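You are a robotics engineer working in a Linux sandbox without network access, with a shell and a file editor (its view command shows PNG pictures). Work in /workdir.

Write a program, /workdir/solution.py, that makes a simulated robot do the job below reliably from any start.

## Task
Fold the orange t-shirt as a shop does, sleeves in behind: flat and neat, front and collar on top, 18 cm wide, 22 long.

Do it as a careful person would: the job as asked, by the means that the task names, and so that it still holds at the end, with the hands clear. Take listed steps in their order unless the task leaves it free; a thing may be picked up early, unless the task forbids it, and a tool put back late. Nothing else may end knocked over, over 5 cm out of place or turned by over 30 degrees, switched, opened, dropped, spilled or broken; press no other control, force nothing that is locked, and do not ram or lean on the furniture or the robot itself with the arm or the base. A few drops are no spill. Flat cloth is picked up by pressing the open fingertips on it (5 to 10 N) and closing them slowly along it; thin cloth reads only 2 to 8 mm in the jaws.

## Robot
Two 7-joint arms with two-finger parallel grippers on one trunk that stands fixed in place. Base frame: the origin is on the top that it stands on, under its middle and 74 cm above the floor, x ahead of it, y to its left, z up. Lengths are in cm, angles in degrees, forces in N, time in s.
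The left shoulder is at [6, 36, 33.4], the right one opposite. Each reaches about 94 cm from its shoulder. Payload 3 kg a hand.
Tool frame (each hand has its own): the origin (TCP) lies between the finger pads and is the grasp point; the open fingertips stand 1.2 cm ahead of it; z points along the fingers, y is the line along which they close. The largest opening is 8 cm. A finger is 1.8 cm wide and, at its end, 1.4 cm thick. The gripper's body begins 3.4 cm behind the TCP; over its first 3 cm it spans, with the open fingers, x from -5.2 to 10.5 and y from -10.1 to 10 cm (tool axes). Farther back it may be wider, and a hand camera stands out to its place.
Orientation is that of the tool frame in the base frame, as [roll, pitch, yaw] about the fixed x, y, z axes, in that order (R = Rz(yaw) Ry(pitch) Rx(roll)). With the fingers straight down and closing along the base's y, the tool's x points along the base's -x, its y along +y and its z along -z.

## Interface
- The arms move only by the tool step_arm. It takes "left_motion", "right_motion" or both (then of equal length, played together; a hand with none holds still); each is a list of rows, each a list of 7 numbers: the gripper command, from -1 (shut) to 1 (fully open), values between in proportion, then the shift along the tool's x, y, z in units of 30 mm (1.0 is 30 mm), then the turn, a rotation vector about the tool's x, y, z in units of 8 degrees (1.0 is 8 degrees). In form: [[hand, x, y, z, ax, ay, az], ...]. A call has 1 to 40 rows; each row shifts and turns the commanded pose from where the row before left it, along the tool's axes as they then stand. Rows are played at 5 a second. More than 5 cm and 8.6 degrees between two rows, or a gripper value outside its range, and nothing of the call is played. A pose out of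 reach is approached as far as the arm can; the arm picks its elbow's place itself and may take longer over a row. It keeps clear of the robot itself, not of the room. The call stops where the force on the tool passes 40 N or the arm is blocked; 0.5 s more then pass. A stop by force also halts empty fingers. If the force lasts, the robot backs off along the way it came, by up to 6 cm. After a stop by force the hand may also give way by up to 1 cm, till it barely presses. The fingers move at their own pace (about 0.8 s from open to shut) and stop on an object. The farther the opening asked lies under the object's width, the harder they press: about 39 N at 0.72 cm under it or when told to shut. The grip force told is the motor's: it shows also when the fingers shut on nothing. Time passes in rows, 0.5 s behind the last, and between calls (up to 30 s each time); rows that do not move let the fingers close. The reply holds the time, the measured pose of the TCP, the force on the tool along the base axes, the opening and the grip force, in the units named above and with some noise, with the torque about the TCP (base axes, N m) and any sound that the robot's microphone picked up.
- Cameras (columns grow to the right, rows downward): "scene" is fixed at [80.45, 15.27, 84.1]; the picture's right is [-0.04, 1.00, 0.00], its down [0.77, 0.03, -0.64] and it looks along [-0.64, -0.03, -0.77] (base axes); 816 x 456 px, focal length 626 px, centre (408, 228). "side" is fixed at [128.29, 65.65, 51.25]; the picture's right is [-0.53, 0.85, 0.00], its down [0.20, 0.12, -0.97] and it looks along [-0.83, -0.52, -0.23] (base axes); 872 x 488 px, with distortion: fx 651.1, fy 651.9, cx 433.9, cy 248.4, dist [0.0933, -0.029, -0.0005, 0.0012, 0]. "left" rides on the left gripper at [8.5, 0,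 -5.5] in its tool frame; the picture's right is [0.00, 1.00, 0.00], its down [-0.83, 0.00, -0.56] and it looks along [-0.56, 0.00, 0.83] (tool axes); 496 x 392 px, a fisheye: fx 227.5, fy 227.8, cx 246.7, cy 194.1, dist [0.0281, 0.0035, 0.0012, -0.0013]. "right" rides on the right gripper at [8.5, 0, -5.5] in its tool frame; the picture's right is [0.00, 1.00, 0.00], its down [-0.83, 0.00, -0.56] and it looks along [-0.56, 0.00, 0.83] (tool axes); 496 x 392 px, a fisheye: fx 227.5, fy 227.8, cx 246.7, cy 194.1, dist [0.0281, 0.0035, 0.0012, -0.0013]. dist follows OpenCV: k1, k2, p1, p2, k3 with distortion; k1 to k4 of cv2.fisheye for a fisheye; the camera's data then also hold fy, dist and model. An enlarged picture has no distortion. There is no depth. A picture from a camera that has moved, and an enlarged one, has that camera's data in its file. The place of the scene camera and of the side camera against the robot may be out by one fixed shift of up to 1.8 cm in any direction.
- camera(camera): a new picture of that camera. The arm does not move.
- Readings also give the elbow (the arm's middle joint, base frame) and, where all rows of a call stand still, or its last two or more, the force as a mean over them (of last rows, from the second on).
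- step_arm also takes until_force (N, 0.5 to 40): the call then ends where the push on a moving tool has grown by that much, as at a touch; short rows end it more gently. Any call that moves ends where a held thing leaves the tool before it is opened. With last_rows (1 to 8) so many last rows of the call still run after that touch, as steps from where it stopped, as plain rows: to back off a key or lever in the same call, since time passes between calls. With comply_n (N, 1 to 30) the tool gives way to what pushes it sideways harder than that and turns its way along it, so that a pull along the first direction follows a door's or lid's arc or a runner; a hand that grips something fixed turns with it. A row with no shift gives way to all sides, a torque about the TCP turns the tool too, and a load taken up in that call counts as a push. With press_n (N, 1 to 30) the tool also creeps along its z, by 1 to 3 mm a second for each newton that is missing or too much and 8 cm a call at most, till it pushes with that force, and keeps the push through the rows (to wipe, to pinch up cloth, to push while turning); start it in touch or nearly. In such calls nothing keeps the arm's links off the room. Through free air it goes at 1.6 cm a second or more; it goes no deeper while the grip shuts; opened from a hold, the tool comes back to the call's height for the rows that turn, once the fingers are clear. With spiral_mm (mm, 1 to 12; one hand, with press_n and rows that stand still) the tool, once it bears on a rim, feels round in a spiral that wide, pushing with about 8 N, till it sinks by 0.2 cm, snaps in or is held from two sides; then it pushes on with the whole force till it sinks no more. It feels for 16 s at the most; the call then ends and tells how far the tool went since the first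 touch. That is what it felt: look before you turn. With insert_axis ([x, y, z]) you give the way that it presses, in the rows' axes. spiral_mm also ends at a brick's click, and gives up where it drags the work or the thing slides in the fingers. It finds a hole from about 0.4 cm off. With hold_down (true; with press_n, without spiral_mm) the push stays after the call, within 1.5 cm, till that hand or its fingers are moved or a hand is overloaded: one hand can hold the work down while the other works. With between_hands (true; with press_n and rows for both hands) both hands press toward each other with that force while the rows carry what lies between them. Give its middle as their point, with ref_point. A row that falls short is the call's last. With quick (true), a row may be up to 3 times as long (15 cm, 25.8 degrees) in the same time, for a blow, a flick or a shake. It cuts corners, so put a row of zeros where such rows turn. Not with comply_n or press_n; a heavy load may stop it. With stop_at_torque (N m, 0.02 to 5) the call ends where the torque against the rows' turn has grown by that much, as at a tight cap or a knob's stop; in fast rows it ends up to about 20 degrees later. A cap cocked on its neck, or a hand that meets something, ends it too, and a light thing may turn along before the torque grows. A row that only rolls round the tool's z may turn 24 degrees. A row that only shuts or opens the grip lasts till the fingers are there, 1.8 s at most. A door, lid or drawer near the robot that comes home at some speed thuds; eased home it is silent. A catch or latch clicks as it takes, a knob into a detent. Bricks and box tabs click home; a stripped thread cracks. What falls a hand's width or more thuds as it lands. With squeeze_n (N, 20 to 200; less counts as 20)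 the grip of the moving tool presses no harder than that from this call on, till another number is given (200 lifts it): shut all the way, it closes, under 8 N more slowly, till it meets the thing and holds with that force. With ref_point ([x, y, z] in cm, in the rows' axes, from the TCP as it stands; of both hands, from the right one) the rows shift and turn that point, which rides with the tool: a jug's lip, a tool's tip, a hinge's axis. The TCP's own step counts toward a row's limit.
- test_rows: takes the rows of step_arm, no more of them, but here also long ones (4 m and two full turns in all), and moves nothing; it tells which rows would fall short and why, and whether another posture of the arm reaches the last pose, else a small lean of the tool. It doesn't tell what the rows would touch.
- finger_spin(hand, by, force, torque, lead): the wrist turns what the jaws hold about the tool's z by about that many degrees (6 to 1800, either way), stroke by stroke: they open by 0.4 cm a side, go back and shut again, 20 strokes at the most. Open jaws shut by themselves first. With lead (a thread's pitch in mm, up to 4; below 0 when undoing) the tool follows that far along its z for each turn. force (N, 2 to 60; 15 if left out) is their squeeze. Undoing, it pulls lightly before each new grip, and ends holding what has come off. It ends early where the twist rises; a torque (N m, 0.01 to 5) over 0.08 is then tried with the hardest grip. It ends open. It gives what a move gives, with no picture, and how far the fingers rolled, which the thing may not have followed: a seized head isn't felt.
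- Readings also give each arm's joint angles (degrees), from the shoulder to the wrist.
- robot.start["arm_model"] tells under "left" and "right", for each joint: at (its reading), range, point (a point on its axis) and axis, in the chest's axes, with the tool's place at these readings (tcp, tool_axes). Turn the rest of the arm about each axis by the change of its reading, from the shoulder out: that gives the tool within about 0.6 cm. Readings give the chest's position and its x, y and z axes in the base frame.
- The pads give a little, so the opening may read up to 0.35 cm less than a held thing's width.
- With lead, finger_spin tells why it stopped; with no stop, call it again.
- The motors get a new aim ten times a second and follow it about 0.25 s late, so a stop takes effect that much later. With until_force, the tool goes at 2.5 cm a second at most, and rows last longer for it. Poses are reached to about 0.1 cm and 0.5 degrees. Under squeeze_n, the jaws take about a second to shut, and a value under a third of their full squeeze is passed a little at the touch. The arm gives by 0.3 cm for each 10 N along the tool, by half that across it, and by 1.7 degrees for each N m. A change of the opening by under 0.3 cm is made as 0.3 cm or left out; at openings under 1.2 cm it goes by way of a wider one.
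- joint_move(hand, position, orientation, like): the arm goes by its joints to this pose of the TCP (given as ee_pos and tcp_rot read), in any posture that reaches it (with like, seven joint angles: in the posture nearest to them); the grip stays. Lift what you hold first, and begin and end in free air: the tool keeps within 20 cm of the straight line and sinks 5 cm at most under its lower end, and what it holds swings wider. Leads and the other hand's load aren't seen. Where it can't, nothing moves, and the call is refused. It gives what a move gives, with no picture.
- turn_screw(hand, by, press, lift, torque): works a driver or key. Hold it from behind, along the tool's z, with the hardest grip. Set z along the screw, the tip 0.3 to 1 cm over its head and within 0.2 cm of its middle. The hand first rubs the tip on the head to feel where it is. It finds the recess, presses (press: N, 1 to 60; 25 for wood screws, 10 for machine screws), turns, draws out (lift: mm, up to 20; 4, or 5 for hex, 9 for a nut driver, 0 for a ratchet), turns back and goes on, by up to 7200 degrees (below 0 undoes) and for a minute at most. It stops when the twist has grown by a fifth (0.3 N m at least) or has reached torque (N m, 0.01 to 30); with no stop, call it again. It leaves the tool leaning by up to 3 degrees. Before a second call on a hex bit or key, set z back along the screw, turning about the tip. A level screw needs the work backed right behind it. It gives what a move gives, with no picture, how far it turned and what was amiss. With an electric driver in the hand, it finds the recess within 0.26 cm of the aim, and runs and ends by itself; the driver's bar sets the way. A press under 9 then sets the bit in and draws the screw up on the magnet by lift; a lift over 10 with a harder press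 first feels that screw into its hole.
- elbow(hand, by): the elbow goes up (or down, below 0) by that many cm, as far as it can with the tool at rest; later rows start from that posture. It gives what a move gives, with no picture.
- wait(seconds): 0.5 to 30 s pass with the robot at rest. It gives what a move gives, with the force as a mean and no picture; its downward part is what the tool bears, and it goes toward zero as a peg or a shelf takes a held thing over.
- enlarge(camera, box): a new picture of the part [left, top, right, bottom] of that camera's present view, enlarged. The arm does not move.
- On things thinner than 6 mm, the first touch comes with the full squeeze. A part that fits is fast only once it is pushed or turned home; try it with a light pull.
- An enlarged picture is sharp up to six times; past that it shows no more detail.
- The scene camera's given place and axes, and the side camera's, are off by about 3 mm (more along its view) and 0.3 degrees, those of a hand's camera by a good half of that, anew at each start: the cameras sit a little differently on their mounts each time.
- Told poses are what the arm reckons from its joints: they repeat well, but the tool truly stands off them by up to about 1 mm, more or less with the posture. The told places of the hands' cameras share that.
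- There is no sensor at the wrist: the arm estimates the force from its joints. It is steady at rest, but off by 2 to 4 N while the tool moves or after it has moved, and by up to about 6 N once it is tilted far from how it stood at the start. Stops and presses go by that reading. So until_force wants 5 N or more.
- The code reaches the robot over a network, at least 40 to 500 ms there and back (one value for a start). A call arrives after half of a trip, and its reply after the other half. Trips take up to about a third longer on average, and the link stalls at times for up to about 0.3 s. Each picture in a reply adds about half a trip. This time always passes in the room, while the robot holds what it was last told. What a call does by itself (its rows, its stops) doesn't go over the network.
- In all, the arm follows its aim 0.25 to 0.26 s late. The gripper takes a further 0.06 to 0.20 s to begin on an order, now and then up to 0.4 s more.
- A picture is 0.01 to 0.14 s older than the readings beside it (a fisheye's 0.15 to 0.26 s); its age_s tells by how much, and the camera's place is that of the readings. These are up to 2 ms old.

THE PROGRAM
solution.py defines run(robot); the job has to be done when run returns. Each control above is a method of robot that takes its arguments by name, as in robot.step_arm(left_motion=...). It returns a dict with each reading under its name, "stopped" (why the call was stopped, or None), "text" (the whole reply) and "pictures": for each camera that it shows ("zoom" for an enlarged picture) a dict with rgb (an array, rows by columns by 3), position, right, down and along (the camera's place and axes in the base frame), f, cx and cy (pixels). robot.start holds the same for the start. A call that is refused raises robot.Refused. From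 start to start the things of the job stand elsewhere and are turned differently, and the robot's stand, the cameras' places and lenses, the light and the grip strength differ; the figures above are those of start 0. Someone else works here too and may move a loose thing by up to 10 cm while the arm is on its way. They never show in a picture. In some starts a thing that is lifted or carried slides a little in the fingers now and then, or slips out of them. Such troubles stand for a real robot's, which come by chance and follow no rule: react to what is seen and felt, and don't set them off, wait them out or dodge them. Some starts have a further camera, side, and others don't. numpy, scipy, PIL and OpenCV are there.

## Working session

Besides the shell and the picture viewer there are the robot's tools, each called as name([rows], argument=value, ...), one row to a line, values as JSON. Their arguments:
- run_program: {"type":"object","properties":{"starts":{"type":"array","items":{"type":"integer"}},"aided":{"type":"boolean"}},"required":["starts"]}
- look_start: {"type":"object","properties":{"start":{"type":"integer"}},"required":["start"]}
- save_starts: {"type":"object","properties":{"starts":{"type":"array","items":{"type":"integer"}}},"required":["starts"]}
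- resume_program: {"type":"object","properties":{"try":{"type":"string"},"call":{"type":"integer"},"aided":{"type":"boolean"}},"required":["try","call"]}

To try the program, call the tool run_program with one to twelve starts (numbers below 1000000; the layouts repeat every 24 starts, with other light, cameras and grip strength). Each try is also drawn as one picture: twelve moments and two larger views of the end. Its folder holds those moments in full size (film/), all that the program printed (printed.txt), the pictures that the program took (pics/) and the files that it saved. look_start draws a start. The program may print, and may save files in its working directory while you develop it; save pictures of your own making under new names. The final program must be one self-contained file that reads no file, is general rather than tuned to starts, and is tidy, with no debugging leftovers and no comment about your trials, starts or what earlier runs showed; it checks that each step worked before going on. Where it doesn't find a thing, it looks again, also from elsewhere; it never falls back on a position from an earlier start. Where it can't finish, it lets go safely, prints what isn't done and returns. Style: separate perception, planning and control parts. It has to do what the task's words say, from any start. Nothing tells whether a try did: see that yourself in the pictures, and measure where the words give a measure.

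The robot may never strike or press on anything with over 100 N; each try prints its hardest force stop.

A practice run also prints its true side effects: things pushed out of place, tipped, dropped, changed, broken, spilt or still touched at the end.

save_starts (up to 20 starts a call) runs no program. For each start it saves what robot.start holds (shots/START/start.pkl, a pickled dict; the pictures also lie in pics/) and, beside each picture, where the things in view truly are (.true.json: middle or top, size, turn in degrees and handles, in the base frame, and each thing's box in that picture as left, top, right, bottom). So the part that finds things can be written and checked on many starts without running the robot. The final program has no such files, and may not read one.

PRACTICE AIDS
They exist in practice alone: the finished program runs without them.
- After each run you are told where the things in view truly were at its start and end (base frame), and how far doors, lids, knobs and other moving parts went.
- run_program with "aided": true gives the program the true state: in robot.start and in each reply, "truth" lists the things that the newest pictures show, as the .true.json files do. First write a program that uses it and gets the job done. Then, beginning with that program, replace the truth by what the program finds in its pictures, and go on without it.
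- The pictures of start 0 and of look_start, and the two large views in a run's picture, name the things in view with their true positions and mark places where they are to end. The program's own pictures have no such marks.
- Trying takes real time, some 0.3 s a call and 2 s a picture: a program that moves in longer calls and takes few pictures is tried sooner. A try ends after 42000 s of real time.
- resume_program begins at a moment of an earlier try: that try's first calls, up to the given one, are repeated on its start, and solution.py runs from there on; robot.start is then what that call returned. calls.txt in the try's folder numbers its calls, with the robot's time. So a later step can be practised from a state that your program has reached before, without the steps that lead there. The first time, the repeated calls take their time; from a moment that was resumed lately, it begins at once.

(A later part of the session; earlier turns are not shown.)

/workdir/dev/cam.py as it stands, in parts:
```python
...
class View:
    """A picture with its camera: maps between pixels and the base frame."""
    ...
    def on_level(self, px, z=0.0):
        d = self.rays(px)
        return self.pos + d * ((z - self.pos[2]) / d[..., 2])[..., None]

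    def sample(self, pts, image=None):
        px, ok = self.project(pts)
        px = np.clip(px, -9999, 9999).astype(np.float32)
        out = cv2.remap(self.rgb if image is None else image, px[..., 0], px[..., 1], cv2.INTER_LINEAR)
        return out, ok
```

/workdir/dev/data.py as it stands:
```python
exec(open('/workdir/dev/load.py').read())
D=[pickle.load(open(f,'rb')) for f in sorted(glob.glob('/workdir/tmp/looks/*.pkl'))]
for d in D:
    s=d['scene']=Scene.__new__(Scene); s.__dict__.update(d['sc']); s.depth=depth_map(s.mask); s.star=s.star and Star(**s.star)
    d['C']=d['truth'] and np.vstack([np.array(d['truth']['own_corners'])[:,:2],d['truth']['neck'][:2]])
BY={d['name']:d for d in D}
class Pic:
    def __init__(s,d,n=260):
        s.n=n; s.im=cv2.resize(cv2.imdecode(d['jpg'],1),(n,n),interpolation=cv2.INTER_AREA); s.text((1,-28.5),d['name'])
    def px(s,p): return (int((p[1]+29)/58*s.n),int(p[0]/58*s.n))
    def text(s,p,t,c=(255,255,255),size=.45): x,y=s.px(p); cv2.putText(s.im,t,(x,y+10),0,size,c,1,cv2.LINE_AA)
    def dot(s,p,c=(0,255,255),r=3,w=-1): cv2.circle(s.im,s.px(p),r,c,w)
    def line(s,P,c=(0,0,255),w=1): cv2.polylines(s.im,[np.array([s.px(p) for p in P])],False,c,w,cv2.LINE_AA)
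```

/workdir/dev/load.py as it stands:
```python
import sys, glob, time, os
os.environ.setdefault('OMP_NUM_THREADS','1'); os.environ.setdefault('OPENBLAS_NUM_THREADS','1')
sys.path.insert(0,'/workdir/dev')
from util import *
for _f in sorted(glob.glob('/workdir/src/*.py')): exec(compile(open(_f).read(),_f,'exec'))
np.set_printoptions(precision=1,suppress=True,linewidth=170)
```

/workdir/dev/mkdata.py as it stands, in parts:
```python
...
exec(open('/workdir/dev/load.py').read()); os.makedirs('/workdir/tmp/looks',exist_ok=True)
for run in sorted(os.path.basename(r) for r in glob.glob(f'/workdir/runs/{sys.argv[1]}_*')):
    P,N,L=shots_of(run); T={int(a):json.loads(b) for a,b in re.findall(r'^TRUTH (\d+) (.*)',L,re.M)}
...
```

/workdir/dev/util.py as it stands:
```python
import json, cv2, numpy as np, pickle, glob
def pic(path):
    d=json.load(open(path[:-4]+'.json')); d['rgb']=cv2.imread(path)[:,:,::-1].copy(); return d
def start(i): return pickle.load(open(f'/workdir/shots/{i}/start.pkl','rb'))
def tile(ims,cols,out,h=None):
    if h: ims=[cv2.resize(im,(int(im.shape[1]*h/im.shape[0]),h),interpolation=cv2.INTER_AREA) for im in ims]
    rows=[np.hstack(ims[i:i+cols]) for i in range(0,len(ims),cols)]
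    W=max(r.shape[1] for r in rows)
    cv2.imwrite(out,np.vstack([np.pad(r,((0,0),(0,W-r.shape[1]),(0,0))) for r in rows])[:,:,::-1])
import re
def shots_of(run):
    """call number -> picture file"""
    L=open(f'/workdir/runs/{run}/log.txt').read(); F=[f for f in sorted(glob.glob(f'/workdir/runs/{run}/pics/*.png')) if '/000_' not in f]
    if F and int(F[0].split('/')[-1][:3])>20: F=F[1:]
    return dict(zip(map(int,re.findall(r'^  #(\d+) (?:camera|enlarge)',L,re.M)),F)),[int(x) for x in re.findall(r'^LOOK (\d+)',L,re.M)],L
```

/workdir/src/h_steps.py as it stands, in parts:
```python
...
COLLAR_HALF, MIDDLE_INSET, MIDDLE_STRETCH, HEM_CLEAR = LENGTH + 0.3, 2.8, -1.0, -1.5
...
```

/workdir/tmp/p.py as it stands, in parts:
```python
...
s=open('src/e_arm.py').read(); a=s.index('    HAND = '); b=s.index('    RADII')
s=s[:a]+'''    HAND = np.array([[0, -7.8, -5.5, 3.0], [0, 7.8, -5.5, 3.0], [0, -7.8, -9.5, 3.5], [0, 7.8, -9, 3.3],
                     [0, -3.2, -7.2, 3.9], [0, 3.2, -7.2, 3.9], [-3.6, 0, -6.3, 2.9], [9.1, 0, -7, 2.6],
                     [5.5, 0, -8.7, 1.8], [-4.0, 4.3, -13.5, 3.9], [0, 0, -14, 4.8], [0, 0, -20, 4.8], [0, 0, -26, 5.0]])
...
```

```bash
cd /workdir; ls runs/029_start192 | head; for d in runs/029_*; do echo "== $d $(grep -o 'T=[0-9]*' $d/log.txt | tail -1)"; grep "VARIANT\|NOTE final\|TROUBLE\|NOTE done\|NOTE pat\|NOTE waited\|GUARD\|Error\|GiveUp" $d/log.txt | cut -c1-140; done
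```

```text
calls.txt
film
film.png
log.txt
pics
printed.txt
solution.py
== runs/029_start192 T=4758
VARIANT {'PAT': 3.0}
NOTE final strip [16.1 42.3  1.5] 89 off 1.1 z 3.0 open 0.46 true 0.39
NOTE final packet [17.9 22.2  3.8] 88 off 1.4 z 4.4 open 0.26 true 0.54
NOTE done 17.9 cm wide, 22.2 cm long and 3.8 cm thick
NOTE waited [17.7 22.5  3.7] 87 4.4
NOTE pat at [ 4.2 -2.4]
NOTE patted [17.6 22.4  3.2] 89 4.4
NOTE pat at [-1.7 -0.9]
NOTE patted [17.1 22.9  2.5] 89 4.1
NOTE pat at [-3.7 -6.6]
NOTE patted [17.5 23.   2.2] 89 3.7
== runs/029_start193 T=3926
VARIANT {'PAT': 5.0}
NOTE final strip [19.7 42.   1.3] 82 off 0.3 z 3.6 open 0.49 true 0.59
TROUBLE Starting over: with its sides folded the shirt is 19.7 cm wide, 42.0 cm long and 1.3 cm thick, and not tidy.
NOTE final strip [18.3 41.   1.9] 91 off 0.4 z 3.2 open 0.5 true 0.52
NOTE final packet [18.3 23.5  3.1] 90 off 0.1 z 4.4 open 0.29 true 0.58
NOTE done 18.3 cm wide, 23.5 cm long and 3.1 cm thick
NOTE waited [18.5 23.7  3.2] 88 4.4
NOTE pat at [-3.1 -2.6]
NOTE patted [18.1 23.8  2.8] 91 3.9
NOTE pat at [ 3.9 -0. ]
NOTE patted [18.2 24.   2.5] 91 3.9
NOTE pat at [-4.6  2.1]
NOTE patted [18.2 24.1  2.4] 90 3.6
== runs/029_start196 T=5617
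VARIANT {'PAT': 3.0}
TROUBLE Starting over: a crease of the shirt is out of reach.
NOTE final strip [19.3 41.7  1.7] 85 off 0.5 z 2.8 open 0.51 true 0.56
NOTE final packet [20.8 21.8  2.7] 83 off 1.0 z 4.1 open 0.29 true 0.57
TROUBLE Starting over: the shirt is 20.8 cm wide, 21.8 cm long and 2.7 cm thick, and not neat.
NOTE final strip [17.8 42.7  1.5] 87 off 0.3 z 3.0 open 0.49 true 0.57
NOTE final packet [17.7 21.2  3.6] 89 off 0.9 z 4.7 open 0.26 true 0.57
NOTE done 17.7 cm wide, 21.2 cm long and 3.6 cm thick
NOTE waited [17.8 21.4  3.5] 88 4.7
NOTE pat at [-2.9 -1.5]
NOTE patted [17.7 21.7  2.7] 88 4.5
NOTE pat at [ 3.8 -0.2]
NOTE patted [17.8 22.1  2.7] 88 4.5
NOTE pat at [-4.5 -6.1]
NOTE patted [17.7 22.2  2.6] 88 3.7
== runs/029_start199 T=2261
VARIANT {'PAT': 5.0}
NOTE final strip [17.2 43.   1.9] 91 off 0.1 z 2.6 open 0.49 true 0.62
NOTE final packet [17.9 22.2  3.3] 88 off 0.0 z 4.2 open 0.26 true 0.56
NOTE done 17.9 cm wide, 22.2 cm long and 3.3 cm thick
NOTE waited [17.9 21.9  3.3] 88 4.2
NOTE pat at [ 4.7 -1.5]
NOTE patted [18.1 22.1  3. ] 88 3.9
NOTE pat at [-3.7 -3.5]
NOTE patted [18.2 22.2  2.6] 88 3.8
NOTE pat at [5.9 4.2]
NOTE patted [18.2 22.3  2.4] 88 3.6
== runs/029_start202 T=5377
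VARIANT {'PAT': 3.0}
NOTE final strip [18.2 43.   2.2] 85 off 0.7 z 3.5 open 0.47 true 0.6
NOTE final packet [17.7 23.9  3.5] 86 off 0.8 z 4.8 open 0.26 true 0.56
NOTE done 17.7 cm wide, 23.9 cm long and 3.5 cm thick
NOTE waited [17.6 23.9  3.5] 86 4.8
NOTE pat at [-2.2 -1. ]
NOTE patted [17.7 24.1  2.9] 86 4.8
NOTE pat at [ 4.3 -0.1]
NOTE patted [17.7 24.1  2.8] 87 4.8
NOTE pat at [-5.9 -0.4]
NOTE patted [17.8 24.4  2.7] 86 4.6
== runs/029_start204 T=6906
VARIANT {'PAT': 5.0}
NOTE final strip [17.4 43.   1.3] 91 off 0.9 z 3.1 open 0.5 true 0.59
TROUBLE step 4 failed: the shirt seems to have been moved
NOTE final packet [21.5 20.8  2.5] 83 off 1.7 z 3.9 open 0.29 true 0.6
TROUBLE Starting over: the shirt is 21.5 cm wide, 20.8 cm long and 2.5 cm thick, and not neat.
NOTE final strip [17.6 42.5  1.6] 83 off 1.1 z 4.3 open 0.46 true 0.57
TROUBLE Starting over: a crease of the shirt is out of reach.
NOTE final strip [18.4 42.2  1.2] 92 off 0.4 z 2.2 open 0.53 true 0.58
TROUBLE step 17 failed: the shirt seems to have been moved
NOTE final packet [19.5 22.2  2.7] 87 off 0.5 z 4.8 open 0.29 true 0.61
NOTE done 19.5 cm wide, 22.2 cm long and 2.7 cm thick
NOTE waited [19.5 22.2  2.6] 87 4.8
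NOTE pat at [5.3 1.5]
NOTE patted [19.5 22.7  2.6] 87 4.9
NOTE pat at [ 6.  -3.3]
NOTE patted [19.6 22.5  2.3] 87 4.9
NOTE pat at [0.1 3.6]
NOTE patted [19.5 22.7  2.2] 88 4.9
== runs/029_start206 T=2524
VARIANT {'PAT': 3.0}
NOTE final strip [17.7 43.1  1.8] 92 off 0.5 z 2.8 open 0.51 true 0.6
TROUBLE step 5 failed: the shirt seems to have been moved
NOTE final packet [18.1 22.5  3.1] 91 off 0.3 z 4.1 open 0.28 true 0.61
NOTE done 18.1 cm wide, 22.5 cm long and 3.1 cm thick
NOTE waited [18.3 22.5  3.3] 92 4.1
NOTE pat at [-0.7  3.7]
NOTE patted [18.2 22.7  3. ] 91 4.1
NOTE pat at [-4.4 -1.4]
NOTE patted [18.  22.7  2.9] 92 4.1
NOTE pat at [ 4.2 -1.8]
NOTE patted [18.5 22.5  2.6] 91 4.0
== runs/029_start207 T=6026
VARIANT {'PAT': 5.0}
NOTE final strip [16.8 40.8  1. ] 86 off 1.1 z 3.7 open 0.44 true 0.61
NOTE final packet [19.2 22.7  3.7] 79 off 2.6 z 4.9 open 0.26 true 0.56
TROUBLE Starting over: the shirt is 19.2 cm wide, 22.7 cm long and 3.7 cm thick, and not neat.
NOTE final strip [15.2 40.2  2.5] 83 off 0.9 z 4.1 open 0.41 true 0.59
TROUBLE Starting over: with its sides folded the shirt is 15.2 cm wide, 40.2 cm long and 2.5 cm thick, and not tidy.
NOTE final strip [17.3 42.   1.2] 89 off 1.0 z 2.4 open 0.49 true 0.58
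NOTE final packet [20.1 21.4  2.4] 83 off 1.3 z 4.6 open 0.27 true 0.62
NOTE done 20.1 cm wide, 21.4 cm long and 2.4 cm thick
NOTE waited [20.1 21.2  2.3] 83 4.6
NOTE pat at [4.5 2.9]
NOTE patted [20.  21.7  2.1] 83 4.0
NOTE pat at [-4.9 -0.1]
NOTE patted [19.9 21.9  1.8] 84 3.8
NOTE pat at [-0.1  2.4]
NOTE patted [19.9 21.9  2. ] 84 3.8
== runs/029_start209 T=6627
VARIANT {'PAT': 3.0}
NOTE final strip [17.3 40.5  1.4] 85 off 2.7 z 3.7 open 0.42 true 0.54
TROUBLE Starting over: with its sides folded the shirt is 17.3 cm wide, 40.5 cm long and 1.4 cm thick, and not tidy.
TROUBLE step 10 failed: the shirt seems to have been moved
TROUBLE step 11 failed: there is no cloth between the fingers
NOTE final strip [18. 43.  2.] 88 off 1.0 z 3.3 open 0.5 true 0.57
NOTE final packet [18.7 21.2  3.4] 89 off 0.8 z 4.7 open 0.27 true 0.58
NOTE done 18.7 cm wide, 21.2 cm long and 3.4 cm thick
NOTE waited [18.8 21.4  3.4] 88 4.7
NOTE pat at [1.7 0.6]
NOTE patted [18.9 21.5  2.6] 89 4.0
NOTE pat at [ 6.1 -1.3]
NOTE patted [18.9 21.4  2.6] 88 4.0
NOTE pat at [-3.4  1.8]
NOTE patted [19.1 21.9  2.6] 88 3.7
== runs/029_start210 T=6989
VARIANT {'PAT': 5.0}
NOTE final strip [18.6 40.7  1.7] 81 off 1.7 z 4.4 open 0.43 true 0.57
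TROUBLE Starting over: with its sides folded the shirt is 18.6 cm wide, 40.7 cm long and 1.7 cm thick, and not tidy.
TROUBLE step 12 failed: the shirt seems to have been moved
NOTE final strip [17.  41.6  2.3] 87 off 0.0 z 3.7 open 0.46 true 0.59
NOTE final packet [18.1 24.   4.8] 83 off 0.9 z 6.1 open 0.26 true 0.57
TROUBLE Starting over: the shirt is 18.1 cm wide, 24.0 cm long and 4.8 cm thick, and not neat.
NOTE final strip [17.  43.7  1.5] 89 off 0.0 z 3.2 open 0.48 true 0.57
NOTE final packet [18.4 22.9  2.9] 82 off 1.6 z 4.9 open 0.26 true 0.59
NOTE done 18.4 cm wide, 22.9 cm long and 2.9 cm thick
NOTE waited [18.5 22.9  3.2] 81 4.9
NOTE pat at [5.4 1.9]
NOTE patted [18.6 22.9  2.6] 82 4.4
NOTE pat at [-3.5  0.1]
NOTE patted [18.7 23.   2.6] 83 4.3
NOTE pat at [ 4.6 -3.3]
NOTE patted [18.8 23.3  2.5] 83 3.8
== runs/029_start212 T=5205
VARIANT {'PAT': 3.0}
TROUBLE step 3 failed: an arm fell short of its goal
NOTE final strip [17.9 42.7  3. ] 90 off 0.5 z 2.8 open 0.51 true 0.57
NOTE final packet [18.6 23.3  2.5] 86 off 0.9 z 4.1 open 0.28 true 0.59
NOTE done 18.6 cm wide, 23.3 cm long and 2.5 cm thick
NOTE waited [18.5 23.2  2.5] 87 4.1
NOTE pat at [-3.4 -5.6]
NOTE patted [18.5 23.3  2.3] 88 4.0
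NOTE pat at [-3.1  2.2]
NOTE patted [18.7 23.5  2.1] 86 4.1
NOTE pat at [4.7 2.8]
NOTE patted [18.7 23.5  2. ] 87 4.0
== runs/029_start216 T=9676
VARIANT {'PAT': 5.0}
TROUBLE step 8 failed: there is no cloth between the fingers
NOTE final strip [16.6 42.3  2.2] 79 off 3.5 z 4.3 open 0.42 true 0.57
TROUBLE Starting over: with its sides folded the shirt is 16.6 cm wide, 42.3 cm long and 2.2 cm thick, and not tidy.
GUARD
```

```bash
cd /workdir && cat dev/zoom.py | head -40; cat tmp/z1.py | head -40; ls runs/029_start199/pics | tail -22; ls runs/029_start199/film; python3 dev/mkdata.py 029 | tail -2; python3 tmp/y2.py 029 | cut -c1-200 | head -150
```

```text
exec(open('/workdir/dev/load.py').read()); import re
# zoom.py cols px run:index ... : the enlarged picture of each look, laid out on the table (a~b = slice); CROP=size centres on the shirt
cols,n=int(sys.argv[1]),int(sys.argv[2]); ims=[]; crop=float(os.environ.get('CROP',0))
def grid(c,h):
    g=np.dstack([*np.meshgrid(np.linspace(c[0]-h,c[0]+h,n),np.linspace(c[1]-h,c[1]+h,n),indexing='ij')]); return np.dstack([g,0*g[...,0]+(1.5 if crop else .5)])
for a in sys.argv[3:]:
    r,k=a.split(':'); r=r if '_' in r else os.environ['RUN']+'_start'+r; P,N,L=shots_of(r)
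    for i in eval(f'list(range(len(N)))[{k.replace("~",":")}]' if '~' in k else f'[{k}]'):
        f=P[N[i]]; g=grid((29,0),29)
        if crop:
            g=grid(Scene([View(pic(P[N[i]-2+j])) for j,s in enumerate(SIDES)]).centre,crop/2)
            if i==-1 and 'NOTE final' in L: f=P[N[i]+1]
        im=View(pic(f)).sample(g)[0].astype(float); im=np.clip(im*225/np.percentile(im[...,0],97),0,255).astype(np.uint8); cv2.putText(im,f'{r[9:]}:{i}',(4,16),0,.55,(255,255,255),1); ims.append(im)
        if os.environ.get('MARK'):
            px=lambda p:tuple(np.round((np.array(p[:2])-g[0,0,:2])/(g[1,0,0]-g[0,0,0]))[::-1].astype(int).tolist()); parts=re.split(r'^LOOK',L,flags=re.M)[1:]; j=i%len(N)
            for jj in (j,j-1):
                R=[l for l in parts[jj].split('\n') if l.startswith('reach') and not l.endswith('None')]
                if not R or jj<0: continue
                R=eval(re.split(r'\] \d+s ',R[-1])[1],{'array':np.array})
                for (p,c,cost,o),st in zip(R[3],R[4]):
                    if jj==j: cv2.line(im,px(p-toward(c)*o/2),px(p+toward(c)*o/2),(0,0,255) if cost<50 else (255,0,0),2)
                    else: cv2.circle(im,px(st[6:8]),4,(0,255,255),1)
tile(ims,cols,'/workdir/tmp/s.jpg')
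exec(open('/workdir/dev/data.py').read())
ims=[]
for i,d in enumerate(D):
    if not d['run'].startswith(sys.argv[1]) or d['kind']!=sys.argv[2] or d['failed']: continue
    sc=d['scene']; b=find_bounds(sc,[0,np.sign((d['C'][4]-sc.centre)[1])]); src=cv2.imdecode(d['jpg'],1)
    w,h=(50,26) if sys.argv[2]=='sides' else (32,29); k=7.8 if sys.argv[2]=='sides' else 8
    y,x=np.meshgrid(sc.centre[1]+np.linspace(-w/2,w/2,int(w*k)),sc.centre[0]+np.linspace(-h/2,h/2,int(h*k)))
    im=cv2.remap(src,np.float32((y+29)*8),np.float32(x*8),1)
    px=lambda q:np.int32((q-sc.centre+[h/2,w/2])[...,::-1]*k)
    cv2.polylines(im,[px(sc.outline)],True,(255,255,0),1)
    for c in d['C'][:2]: cv2.circle(im,tuple(px(c).tolist()),3,(0,255,0),-1)
    cv2.putText(im,f"{d['name']} {b.width:.1f}x{b.length:.1f} z{d['truth']['top_z']}",(2,14),0,.45,(255,255,255),1); ims.append(im)
tile(ims,4 if sys.argv[2]=='sides' else 6,'/workdir/tmp/s.jpg')
110_left.json
110_left.png
111_right.json
111_right.png
112_zoom.json
112_zoom.png
114_right.json
114_right.png
121_left.json
121_left.png
122_right.json
122_right.png
123_zoom.json
123_zoom.png
125_right.json
125_right.png
132_left.json
132_left.png
133_right.json
133_right.png
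134_zoom.json
134_zoom.png
00_0s.png
01_14s.png
02_32s.png
03_44s.png
04_88s.png
05_108s.png
06_125s.png
07_144s.png
08_164s.png
09_189s.png
10_211s.png
11_232s.png
192 0:t[2N]39x>6* 1:t[2A]37x>8 2:h[21]23y>9* 3:R[2]>5 4:h[BN]Noy>10* 5:t[N2]39x>5* 6:h[12]25y>11* 7:t[Ba]31y>12* 8:s[nj]>6* 9:h[..]>3*
193 0:t[NB]24y>4 1:t[NA]23y>9* 2:h[12]Noy>13* 3:s[nj]>7* 4:t[nA]12y>7* 5:h[12]26y>12* 6:s[nj]>7* 7:h[..]>4*
196 0:t[BN]26y>8* 1:h[12]26y>11* 2:t[NB]32y>11* 3:h[12]Noy>12* 4:s[n2]>7* 5:h[..]>4* 6:t[nA]14y>8* 7:h[12]17y>10* 8:t[nB]31y>11* 9:t[BA]36x>6* 10:h[12]Noy>13* 11:s[nj]>7* 12:h[b.]>3*
199 0:t[NB]27y>10* 1:h[12]Noy>13* 2:s[nj]>7* 3:h[b.]>3*
202 0:t[2N]Nox>4* 1:t[BN]24x>6 2:h[12]18y>7 3:h[21]22y>10* 4:t[AB]Nox>9 5:h[21]Noy>11* 6:R[2]>6* 7:t[BN]30y>11* 8:h[12]26y>12* 9:s[n2]>7* 10:h[..]>4*
204 0:t[BN]28y>9* 1:h[21]Noy>13* 2:s[in]>7* 3:h![..]>7* 4:h[..]>4* 5:t[n1]Nox>4 6:t[21]27y>10 7:h[21]26y>11* 8:t[Ab]33x>9 9:h[21]Noy>11* 10:t[An]28y>12* 11:h[12]Noy>13* 12:s[nj]>6* 13:t[bA]15y>9* 14:h
206 0:t[BN]27y>10* 1:t[BA]Nox>7* 2:h[12]Noy>14* 3:s[in]>7* 4:h![..]>7* 5:h[.a]>4*
207 0:t[NB]28x>9 1:h[21]21y>10* 2:t[AB]Nox>9 3:h[21]Noy>12* 4:s[ib]>6* 5:h[..]>3* 6:t[na]15y>8* 7:h[12]26y>12* 8:s[nj]>5* 9:t[Ba]14y>6* 10:h[12]17y>8* 11:t[Bn]31y>11* 12:h[12]Noy>13* 13:s[nj]>6* 14:h[
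209 0:t[NB]29x>10 1:h[21]26y>11* 2:t[Ba]Nox>11* 3:h[i2]22y>11* 4:t[AB]37x>10 5:h[21]Noy>12* 6:s[1b]>6* 7:t[Na]12y>6* 8:h[12]19y>10* 9:t![Ab]>10* 10:t![Ab]>3 11:t[1N]Nox>7 12:h[12]25x>10 13:h[12]Noy>11
210 0:t[BN]30y>9* 1:t[b2]Nox>6 2:t[NA]25y>11* 3:h[i2]17y>11* 4:t[Ab]35x>8 5:h[21]Noy>11* 6:s[ib]>6* 7:t[Na]16y>8* 8:h[12]28y>12* 9:t[BA]40x>9 10:h[12]Noy>13* 11:s![in]>13* 12:s[in]>6* 13:h[..]>4* 14:t
212 0:t[BN]27y>9* 1:h[12]22y>10* 2:t![nb]>4 3:t[A1]39x>3 4:t[j1]40x>3 5:t[21]25x>8* 6:t[AB]39x>8 7:h[21]Noy>12* 8:s[a2]>7* 9:h[..]>4*
216 0:t[BN]31y>10* 1:t[1B]20y>10* 2:t[b2]32y>8* 3:t[bN]28y>10* 4:h[12]25x>6 5:h[i2]24y>8* 6:t[BA]35x>8* 7:t![12]>8* 8:h[12]Noy>12* 9:s[1n]>6* 10:t[nA]13y>6* 11:h[1j]19y>10* 12:t[aB]30y>11* 13:h[12]Noy
```

View /workdir/runs/029_start199/film.png

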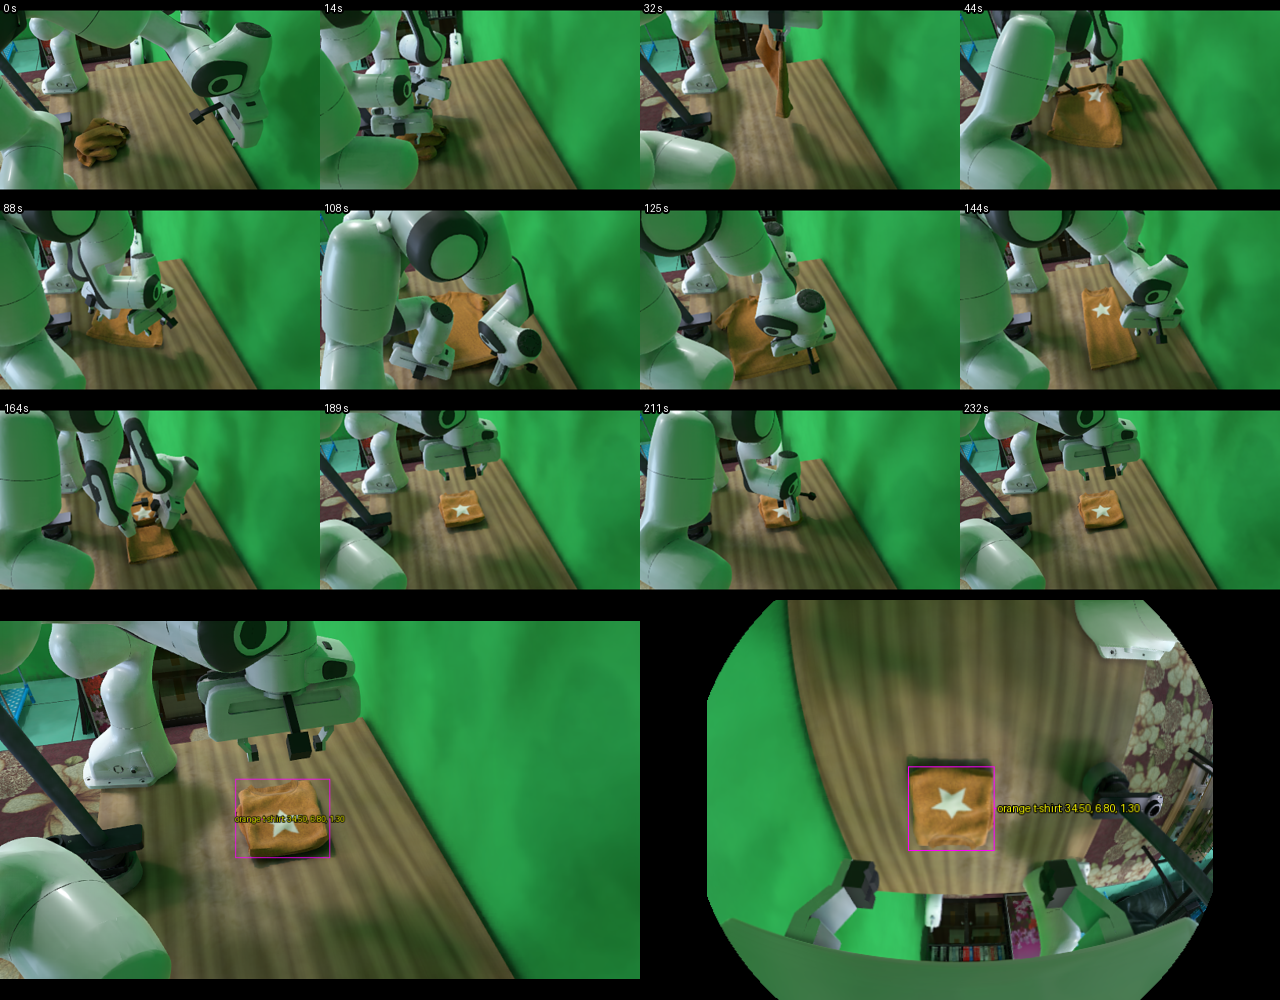

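```bash
cd /workdir && cat > tmp/fin.py <<'E'
exec(open('/workdir/dev/load.py').read()); import glob
# fin.py RUN : last enlarged picture of each try, laid out on the table round the shirt
ims=[]
for d in sorted(glob.glob(f'/workdir/runs/{sys.argv[1]}_*')):
    Z=sorted(glob.glob(d+'/pics/*_zoom.png'),key=lambda f:int(os.path.basename(f).split('_')[0])); v=View(pic(Z[-1]))
    c=v.on_level(np.array(v.rgb.shape[1::-1])/2,2.0)[:2]; h=17; n=380
    g=np.dstack([*np.meshgrid(np.linspace(c[0]-h,c[0]+h,n),np.linspace(c[1]-h,c[1]+h,n),indexing='ij')]); g=np.dstack([g,0*g[...,0]+2])
    im=v.sample(g)[0].astype(float); im=np.clip(im*215/np.percentile(im[...,0],95),0,255).astype(np.uint8); cv2.putText(im,d[-3:],(4,16),0,.55,(255,255,255),1); ims.append(im)
tile(ims,4,'/workdir/tmp/s.jpg')
E
python3 tmp/fin.py 029; python3 tmp/y2.py 029 | tail -9 | cut -c190-600
```

```text
15y>9* 14:h[12]24y>13* 15:s[nj]>7* 16:h![..]>7* 17:h[..]>4*

j]>6* 14:h[..]>3*
h[12]Noy>11* 14:t[BA]Nox>10* 15:h[12]Noy>13* 16:s[ib]>7* 17:h[.a]>3*
..]>4* 14:t[ab]14y>7* 15:h[12]25y>11* 16:t[AB]Nox>8 17:h[21]Noy>13* 18:s[1n]>7* 19:h[.a]>3*

13:h[12]Noy>12* 14:R[1]>5 15:h[1B]Noy>11 16:t[in]Nox>5 17:t[ji]27y>9 18:h[..]Noy>9 19:t[.a]27x>5 20:h[j.]Noy>10* 21:t[..]27y>9* 22:t[N.]Nox>6 23:h[aj]26y>8 24:h[.j]27y>9 25:t[ab]30y>7
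```

View /workdir/tmp/s.jpg

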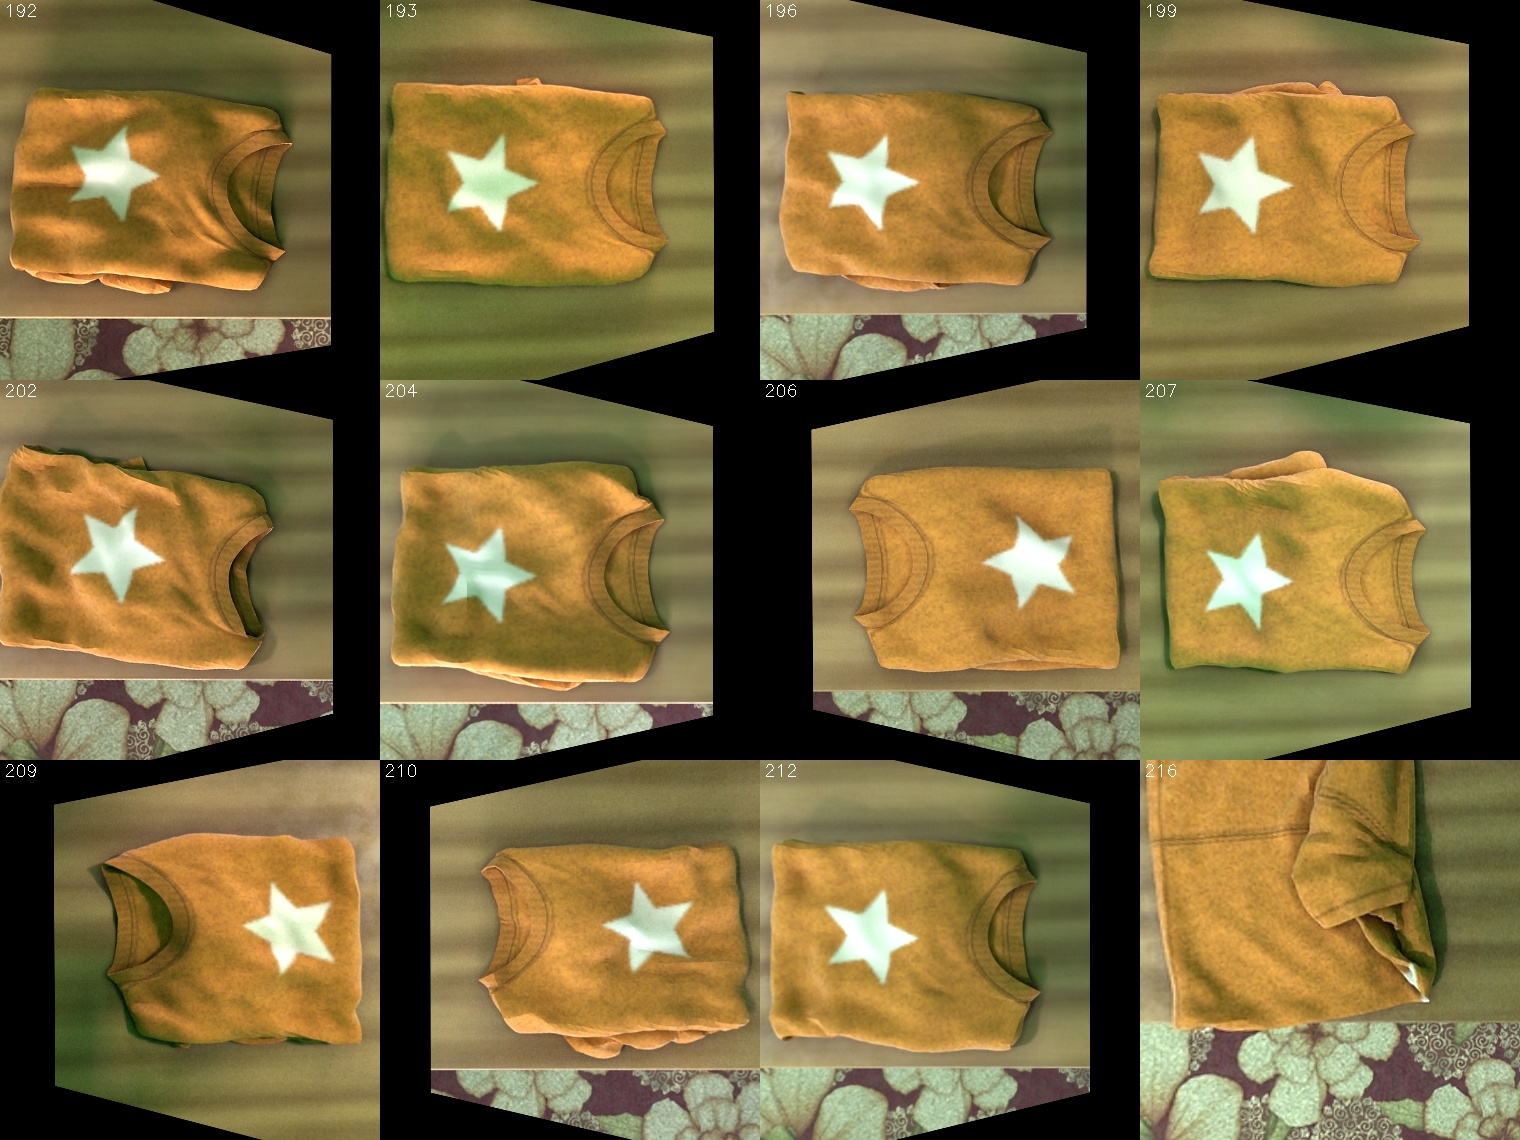

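```bash
cd /workdir && RUN=029 MARK=1 python3 dev/zoom.py 7 228 216:0~ ; grep "STEP\|^reach\|TROUBLE\|NOTE laid" runs/029_start216/log.txt | cut -c1-130 | sed -n 42,75p
```

```text
NOTE laid (0.55, 3.99, array([4.1, 0. , 4.8])) None
STEP hang 14
reach [array([34.5, 11.6]), array([6.1, 7. ])] 7s (('left', 'right'), 60, 0.81, [(array([34.5, 11.6]), -28, 0, 5.0), (array([7.3, 
NOTE laid (0.6, 2.39, array([3.2, 0. , 2.2])) None
STEP hang 15
reach [array([ 37. , -10.1]), array([ 5.2, -6.3])] 0s None
STEP hang 15
reach [array([ 4.7, -5.2]), array([38.7, -4. ])] 0s None
STEP hang 15
reach [array([6.2, 1.6]), array([38.7, -4. ])] 0s None
STEP hang 15
reach [array([ 17.6, -15.6]), array([ 4.7, -5.2])] 0s None
STEP hang 15
reach [array([ 17.6, -15.6]), array([6.2, 1.6])] 0s None
STEP hang 15
reach [array([ 37. , -10.1]), array([ 4.7, -5.2])] 0s None
STEP fold 15
reach [array([36.6, 21.6])] 0s (('right',), 0, 0.0, [(array([37.4, 21.1]), -87, 56, 2.8)], [array([ 37.4,  21.1,   8.5, 183. ,   0
NOTE laid None None
STEP hang 16
reach [array([25.2, 19. ]), array([ 30. , -10.7])] 24s (('left', 'right'), 82, 0.8, [(array([25.3, 18.8]), -50, 4, 4.7), (array([3
NOTE laid None None
STEP hang 17
reach [array([37.4,  1.2]), array([ 8. , -6.3])] 28s None
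STEP hang 17
reach [array([19.8, -7. ]), array([12.5, 27.8])] 0s None
STEP hang 17
reach [array([ 13.9, -11.6]), array([12.5, 27.8])] 0s None
STEP hang 17
reach [array([19.8, -7. ]), array([ 6.3, 25.1])] 0s None
STEP hang 17
reach [array([ 13.9, -11.6]), array([ 6.3, 25.1])] 0s None
STEP hang 17
reach [array([36. , 15.7]), array([ 3.2, 15.1])] 1s (('left', 'right'), 28, 0.32, [(array([37.2, 16.2]), -70, 55, 2.8), (array([ 3
```

View /workdir/tmp/s.jpg

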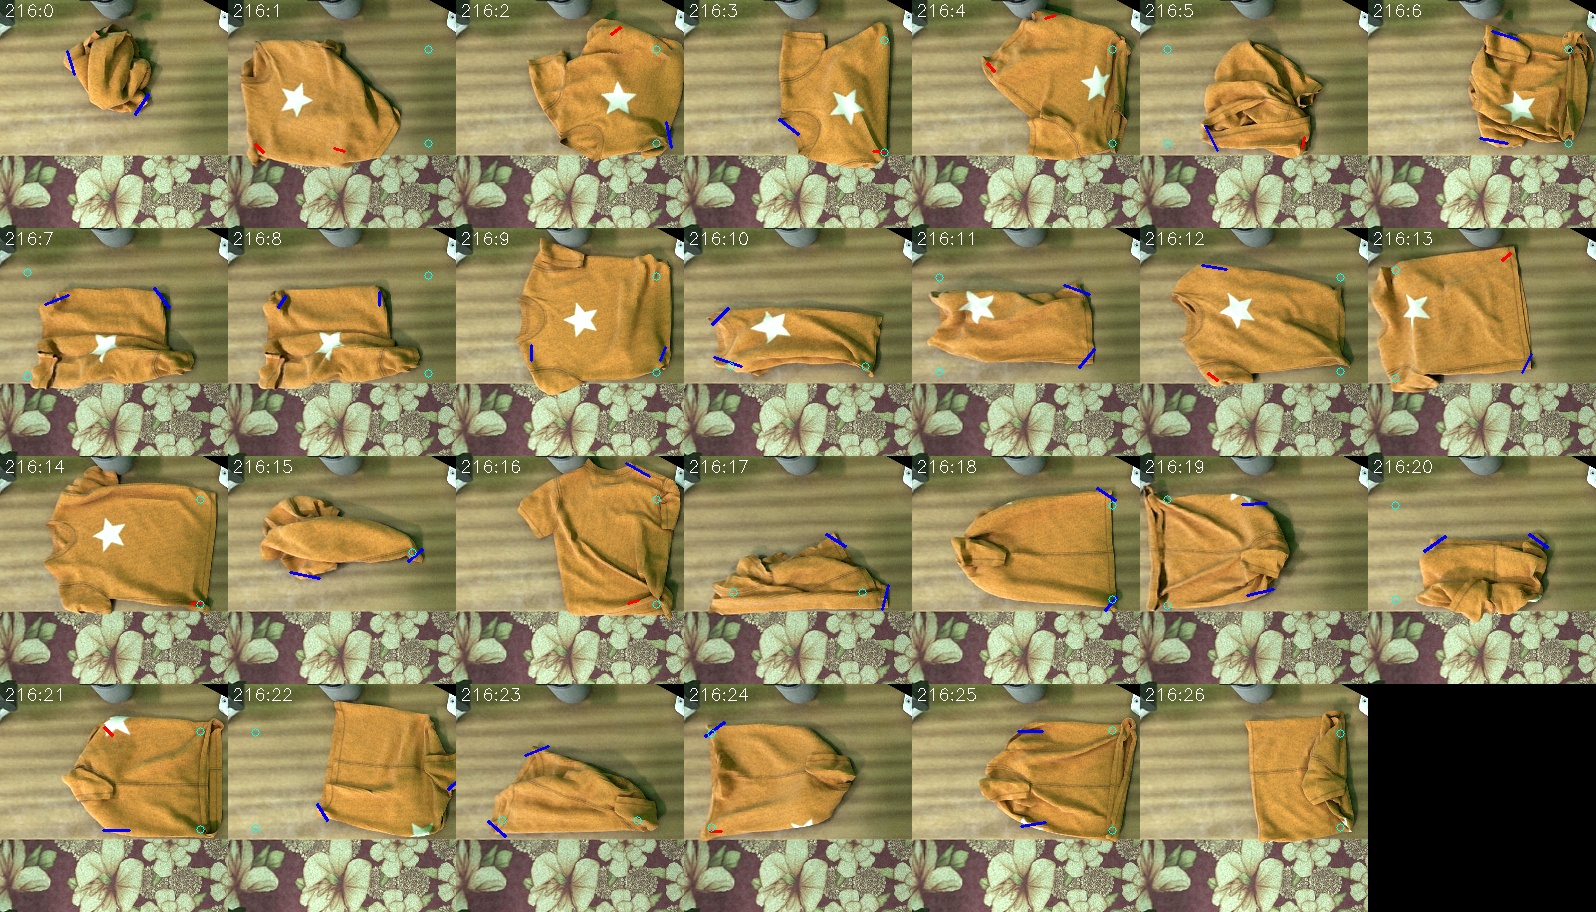

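```bash
cd /workdir
cat tmp/y2.py; cat dev/data.py; for r in 025 027; do python3 tmp/y2.py $r | cut -c1-520; done
```

```text
exec(open('/workdir/dev/data.py').read())
for run in sorted({d['run'] for d in D if d['run'].startswith(sys.argv[1])}):
    L=open(f'/workdir/runs/{run}/log.txt').read(); parts=re.split(r'^LOOK',L,flags=re.M)[1:]; R=[d for d in D if d['run']==run]; out=[]
    for j,(d,e) in enumerate(zip(R,R[1:])):
        reach=[l for l in parts[j].split('\n') if l.startswith('reach') and not l.endswith('None')]
        if not reach or d['C'] is None: continue
        pts=[np.array(eval(m)) for m in re.findall(r'\(array\((\[.*?\])\)',reach[-1])]; d['pts']=pts
        lab=''.join('12ABN'[np.argmin(norm(d['C']-p))] if norm(d['C']-p).min()<6 else '12abn'[np.argmin(norm(d['C']-p))].replace('1','i').replace('2','j') if norm(d['C']-p).min()<11 else '.' for p in pts)
        sc=e['scene']; C=e['C']; hand=np.sign(left_of(C[1]-C[0])@(sc.centre-C[0]))
        w=e['last'] and e['last']['width']; w='' if e['failed'] or e['kind'] not in('hem','tips') else w[:2]
        out.append(f"{j}:{e['kind'][0] if e['kind']!='trail' else 'R'}{'!' if e['failed'] else ''}[{lab}]{w}{'' if e['failed'] or e['kind'] not in ('hem','tips') else 'x' if e['last']['way'][0] else 'y'}>{sc.area/100:.0f}{'*' if sc.face_up else ''}")
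    print(run[9:],' '.join(out))
exec(open('/workdir/dev/load.py').read())
D=[pickle.load(open(f,'rb')) for f in sorted(glob.glob('/workdir/tmp/looks/*.pkl'))]
for d in D:
    s=d['scene']=Scene.__new__(Scene); s.__dict__.update(d['sc']); s.depth=depth_map(s.mask); s.star=s.star and Star(**s.star)
    d['C']=d['truth'] and np.vstack([np.array(d['truth']['own_corners'])[:,:2],d['truth']['neck'][:2]])
BY={d['name']:d for d in D}
class Pic:
    def __init__(s,d,n=260):
        s.n=n; s.im=cv2.resize(cv2.imdecode(d['jpg'],1),(n,n),interpolation=cv2.INTER_AREA); s.text((1,-28.5),d['name'])
    def px(s,p): return (int((p[1]+29)/58*s.n),int(p[0]/58*s.n))
    def text(s,p,t,c=(255,255,255),size=.45): x,y=s.px(p); cv2.putText(s.im,t,(x,y+10),0,size,c,1,cv2.LINE_AA)
    def dot(s,p,c=(0,255,255),r=3,w=-1): cv2.circle(s.im,s.px(p),r,c,w)
    def line(s,P,c=(0,0,255),w=1): cv2.polylines(s.im,[np.array([s.px(p) for p in P])],False,c,w,cv2.LINE_AA)
144 0:t[BN]27y>10* 1:t[AB]32y>9* 2:h[21]Noy>13* 3:s[1n]>7* 4:h[..]>4* 5:t[j1]19y>8* 6:h[21]22y>10* 7:t![aB]>4* 8:t[N2]38x>4* 9:t[12]26x>9 10:t[BA]39x>7 11:t[1A]Nox>4 12:t[1B]29x>6* 13:t![aa]>6* 14:t[aB]38x>5* 15:t[21]32x>9* 16:t[Ai]Nox>4
145 0:t[NB]27y>6* 1:t[B2]Nox>7 2:t[bA]39x>8 3:h[12]Noy>13 4:h[21]Noy>13* 5:s[ib]>6* 6:h[..]>4*
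147 0:t[BN]26y>10* 1:h[12]Noy>12* 2:t[AB]36x>8 3:h[21]Noy>11* 4:t[AB]36x>9 5:h[21]Noy>12* 6:s[1B]>7* 7:h![..]>7* 8:h[..]>4* 9:t[21]20y>5* 10:t[N2]Nox>8* 11:h[12]20y>10* 12:t[nB]27y>12* 13:s[a2]>7* 14:h[..]>4*
148 0:t[BN]29y>11* 1:t[BA]36x>8* 2:h[12]Noy>12* 3:s[1b]>7* 4:h[..]>4*
150 0:t[BN]25y>8* 1:h[12]24y>11* 2:t[nB]35x>9 3:h[21]Noy>12* 4:s[in]>7* 5:h[..]>4* 6:t[j1]16y>7* 7:h[1j]18y>9* 8:t[AB]40x>8 9:h[21]Noy>12* 10:s![in]>12* 11:s[in]>7* 12:h![..]>7* 13:h[..]>4* 14:t[21]19y>10* 15:h[12]Noy>13* 16:s[nj]>7* 17:h[..]>4* 18:t[21]19y>9* 19:h[12]22y>11*
151 0:t[NB]31y>11* 1:h[12]Noy>13* 2:s[a2]>7* 3:h[..]>4* 4:t[j1]15y>5* 5:t[n2]Nox>10* 6:h[12]Noy>13* 7:s[a2]>7* 8:h[..]>4* 9:t[jN]15y>8* 10:h[12]18y>9* 11:t[AB]Nox>9 12:h[21]Noy>11* 13:t[AB]38x>10 14:h[21]Noy>10* 15:t[aB]38x>9* 16:h[21]Noy>12* 17:s[in]>6* 18:h[..]>4*
154 0:t[BN]28y>10* 1:h[i2]25y>11* 2:t[BA]40x>9* 3:h[12]Noy>13* 4:s[ib]>7* 5:h![.a]>7* 6:h[.a]>4*
156 0:t[BN]28y>10* 1:h[12]19y>9* 2:t[AB]Nox>8 3:h[21]Noy>12* 4:s[iB]>6* 5:h[..]>3* 6:t[NA]15y>9* 7:h[12]21y>11* 8:t[nB]22y>11* 9:h![12]>13* 10:s[nj]>8* 11:h[..]>4* 12:t[21]19y>9* 13:h[12]26y>11* 14:s[n2]>8* 15:h![..]>7* 16:h[..]>4* 17:t![2a]>3 18:t[Aj]34x>6
158 0:t[BN]27y>10* 1:h[12]Noy>12* 2:s[a2]>7* 3:h[b.]>4*
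161 0:t[N1]27x>5* 1:t[NA]17y>7 2:h[21]20y>7* 3:t[AN]19y>8* 4:h[12]26y>13* 5:s[in]>7* 6:h[..]>4*
162 0:t[BN]29y>10* 1:t[AB]38x>7 2:h[21]Noy>12* 3:s[ib]>6* 4:h[..]>4*
165 0:t[BN]26y>7* 1:h[12]19y>8* 2:t[NB]31x>8 3:h[21]25y>10* 4:t[AB]Nox>8 5:h[21]Noy>12* 6:s[A2]>6* 7:h[..]>3*
168 0:t![BN]>4 1:t[BN]30y>11* 2:h[12]19y>10* 3:t[AB]36x>7 4:h[21]Noy>12* 5:s[in]>6* 6:h[..]>3*
170 0:t[NB]26y>9* 1:h[21]Noy>13* 2:s[nj]>6* 3:h[..]>4* 4:t[BA]14y>6* 5:t[n2]Nox>7* 6:h[1j]21y>11* 7:t[nB]33x>10 8:h[21]Noy>11* 9:t[BA]Nox>10* 10:h[12]Noy>12* 11:s[ib]>6* 12:h[..]>3* 13:t[NA]13y>3
171 0:t[2N]25y>4* 1:t[1B]33x>9* 2:t[aB]36x>6* 3:h[21]Noy>12* 4:t[AB]36x>8 5:h[21]Noy>12* 6:s[iB]>6* 7:h[..]>3* 8:t[21]14y>7* 9:h[12]22y>11* 10:t[An]34x>9 11:h[2i]19y>9* 12:t[nA]31y>11* 13:h[12]Noy>12*
173 0:t[BN]31y>11* 1:t[BA]Nox>6* 2:h[12]Noy>12* 3:s[nj]>7* 4:h[.a]>4* 5:t[2N]13y>5* 6:t[.1]13y>5 7:t[A.]40x>5* 8:t[ni]23y>10* 9:h[12]24y>11* 10:t[AB]Nox>7 11:h[21]Noy>13* 12:s[n2]>7* 13:h[b.]>3*
174 0:t[BN]26y>7* 1:h[1j]24y>10* 2:t[nB]33x>9 3:h[2i]15y>9* 4:t[AB]37x>7 5:h[21]Noy>11* 6:t[BA]36x>8* 7:h[12]Noy>13* 8:s[ib]>7* 9:h[..]>3* 10:t![B1]>3 11:t[bB]16y>6* 12:h[B1]Noy>11* 13:t![2n]>11* 14:t[N2]33x>7*
176 0:t[BN]29y>10* 1:t[AB]36x>6* 2:h[21]Noy>12* 3:s[ib]>5* 4:t[nn]14y>8* 5:h[12]25y>12* 6:s[in]>7* 7:h[..]>4* 8:t[ba]18y>9* 9:h[12]21y>12* 10:t![A.]>3 11:t[1n]Nox>6* 12:h[12]26y>13* 13:s[in]>7* 14:h[..]>4*
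177 0:t[NB]24y>4 1:t[A1]Nox>7* 2:t[NB]25y>11* 3:h[12]18y>9* 4:t[Ba]40x>10* 5:h[12]Noy>12* 6:s[n2]>7* 7:h[..]>4* 8:t[Ba]15y>9* 9:h[12]21y>11* 10:t[AB]37x>10 11:h[j1]22y>11* 12:t[ab]36x>7*
179 0:t[NB]31x>9 1:h![21]>9 2:h[21]Noy>12* 3:s[ib]>6* 4:h![..]>6* 5:h[..]>3* 6:t[Nn]12y>7* 7:h[12]26y>12* 8:t[Ab]Nox>10 9:h[21]Noy>13* 10:s[in]>7* 11:h![..]>7* 12:h[..]>4* 13:t[21]14y>8* 14:h[i2]20y>10* 15:t[nA]32y>11* 16:h[12]26y>13* 17:s[nj]>6* 18:h![..]>6* 19:h[..]>3*
181 0:t[B2]34x>4 1:t[NA]20y>10 2:h[j1]25y>10* 3:t[Ba]40x>9 4:h[12]Noy>13* 5:s[ib]>7* 6:h[.a]>3* 7:t[BA]14y>3* 8:t[.N]21y>6* 9:t[iB]23y>9* 10:t[BA]Nox>9* 11:h[12]Noy>13* 12:s[in]>7* 13:h[..]>4*
184 0:t[BN]26y>7* 1:h![1j]>4 2:t[A2]40x>8* 3:t[AB]Nox>8 4:h[21]22y>10* 5:t[aB]37x>7 6:h[21]Noy>12* 7:s[1b]>6* 8:h[..]>3* 9:t[NA]10y>8* 10:h[12]Noy>13* 11:s[.j]>6* 12:h![b.]>6* 13:h[b.]>3* 14:t[BN]12y>7*
187 0:t[BN]26y>10* 1:h[12]Noy>13* 2:s[in]>7* 3:h[..]>4* 4:t[j1]15y>8* 5:h[12]24y>11* 6:t[An]35x>9 7:h![21]>3 8:t[Aj]34x>6* 9:h[21]28y>11 10:h[21]25y>9* 11:t[AB]35x>7 12:h![21]>7 13:h[21]23y>10*
190 0:t[NB]29y>10* 1:t[Ab]Nox>8* 2:h[21]Noy>12* 3:t[BA]Nox>11* 4:h[12]Noy>13* 5:s[ib]>6* 6:h[..]>3* 7:t[aB]15y>8* 8:h[12]25y>11* 9:t[An]27y>11* 10:h[12]Noy>13* 11:s[in]>6* 12:t[Na]10y>6* 13:t[12]20y>10*
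```

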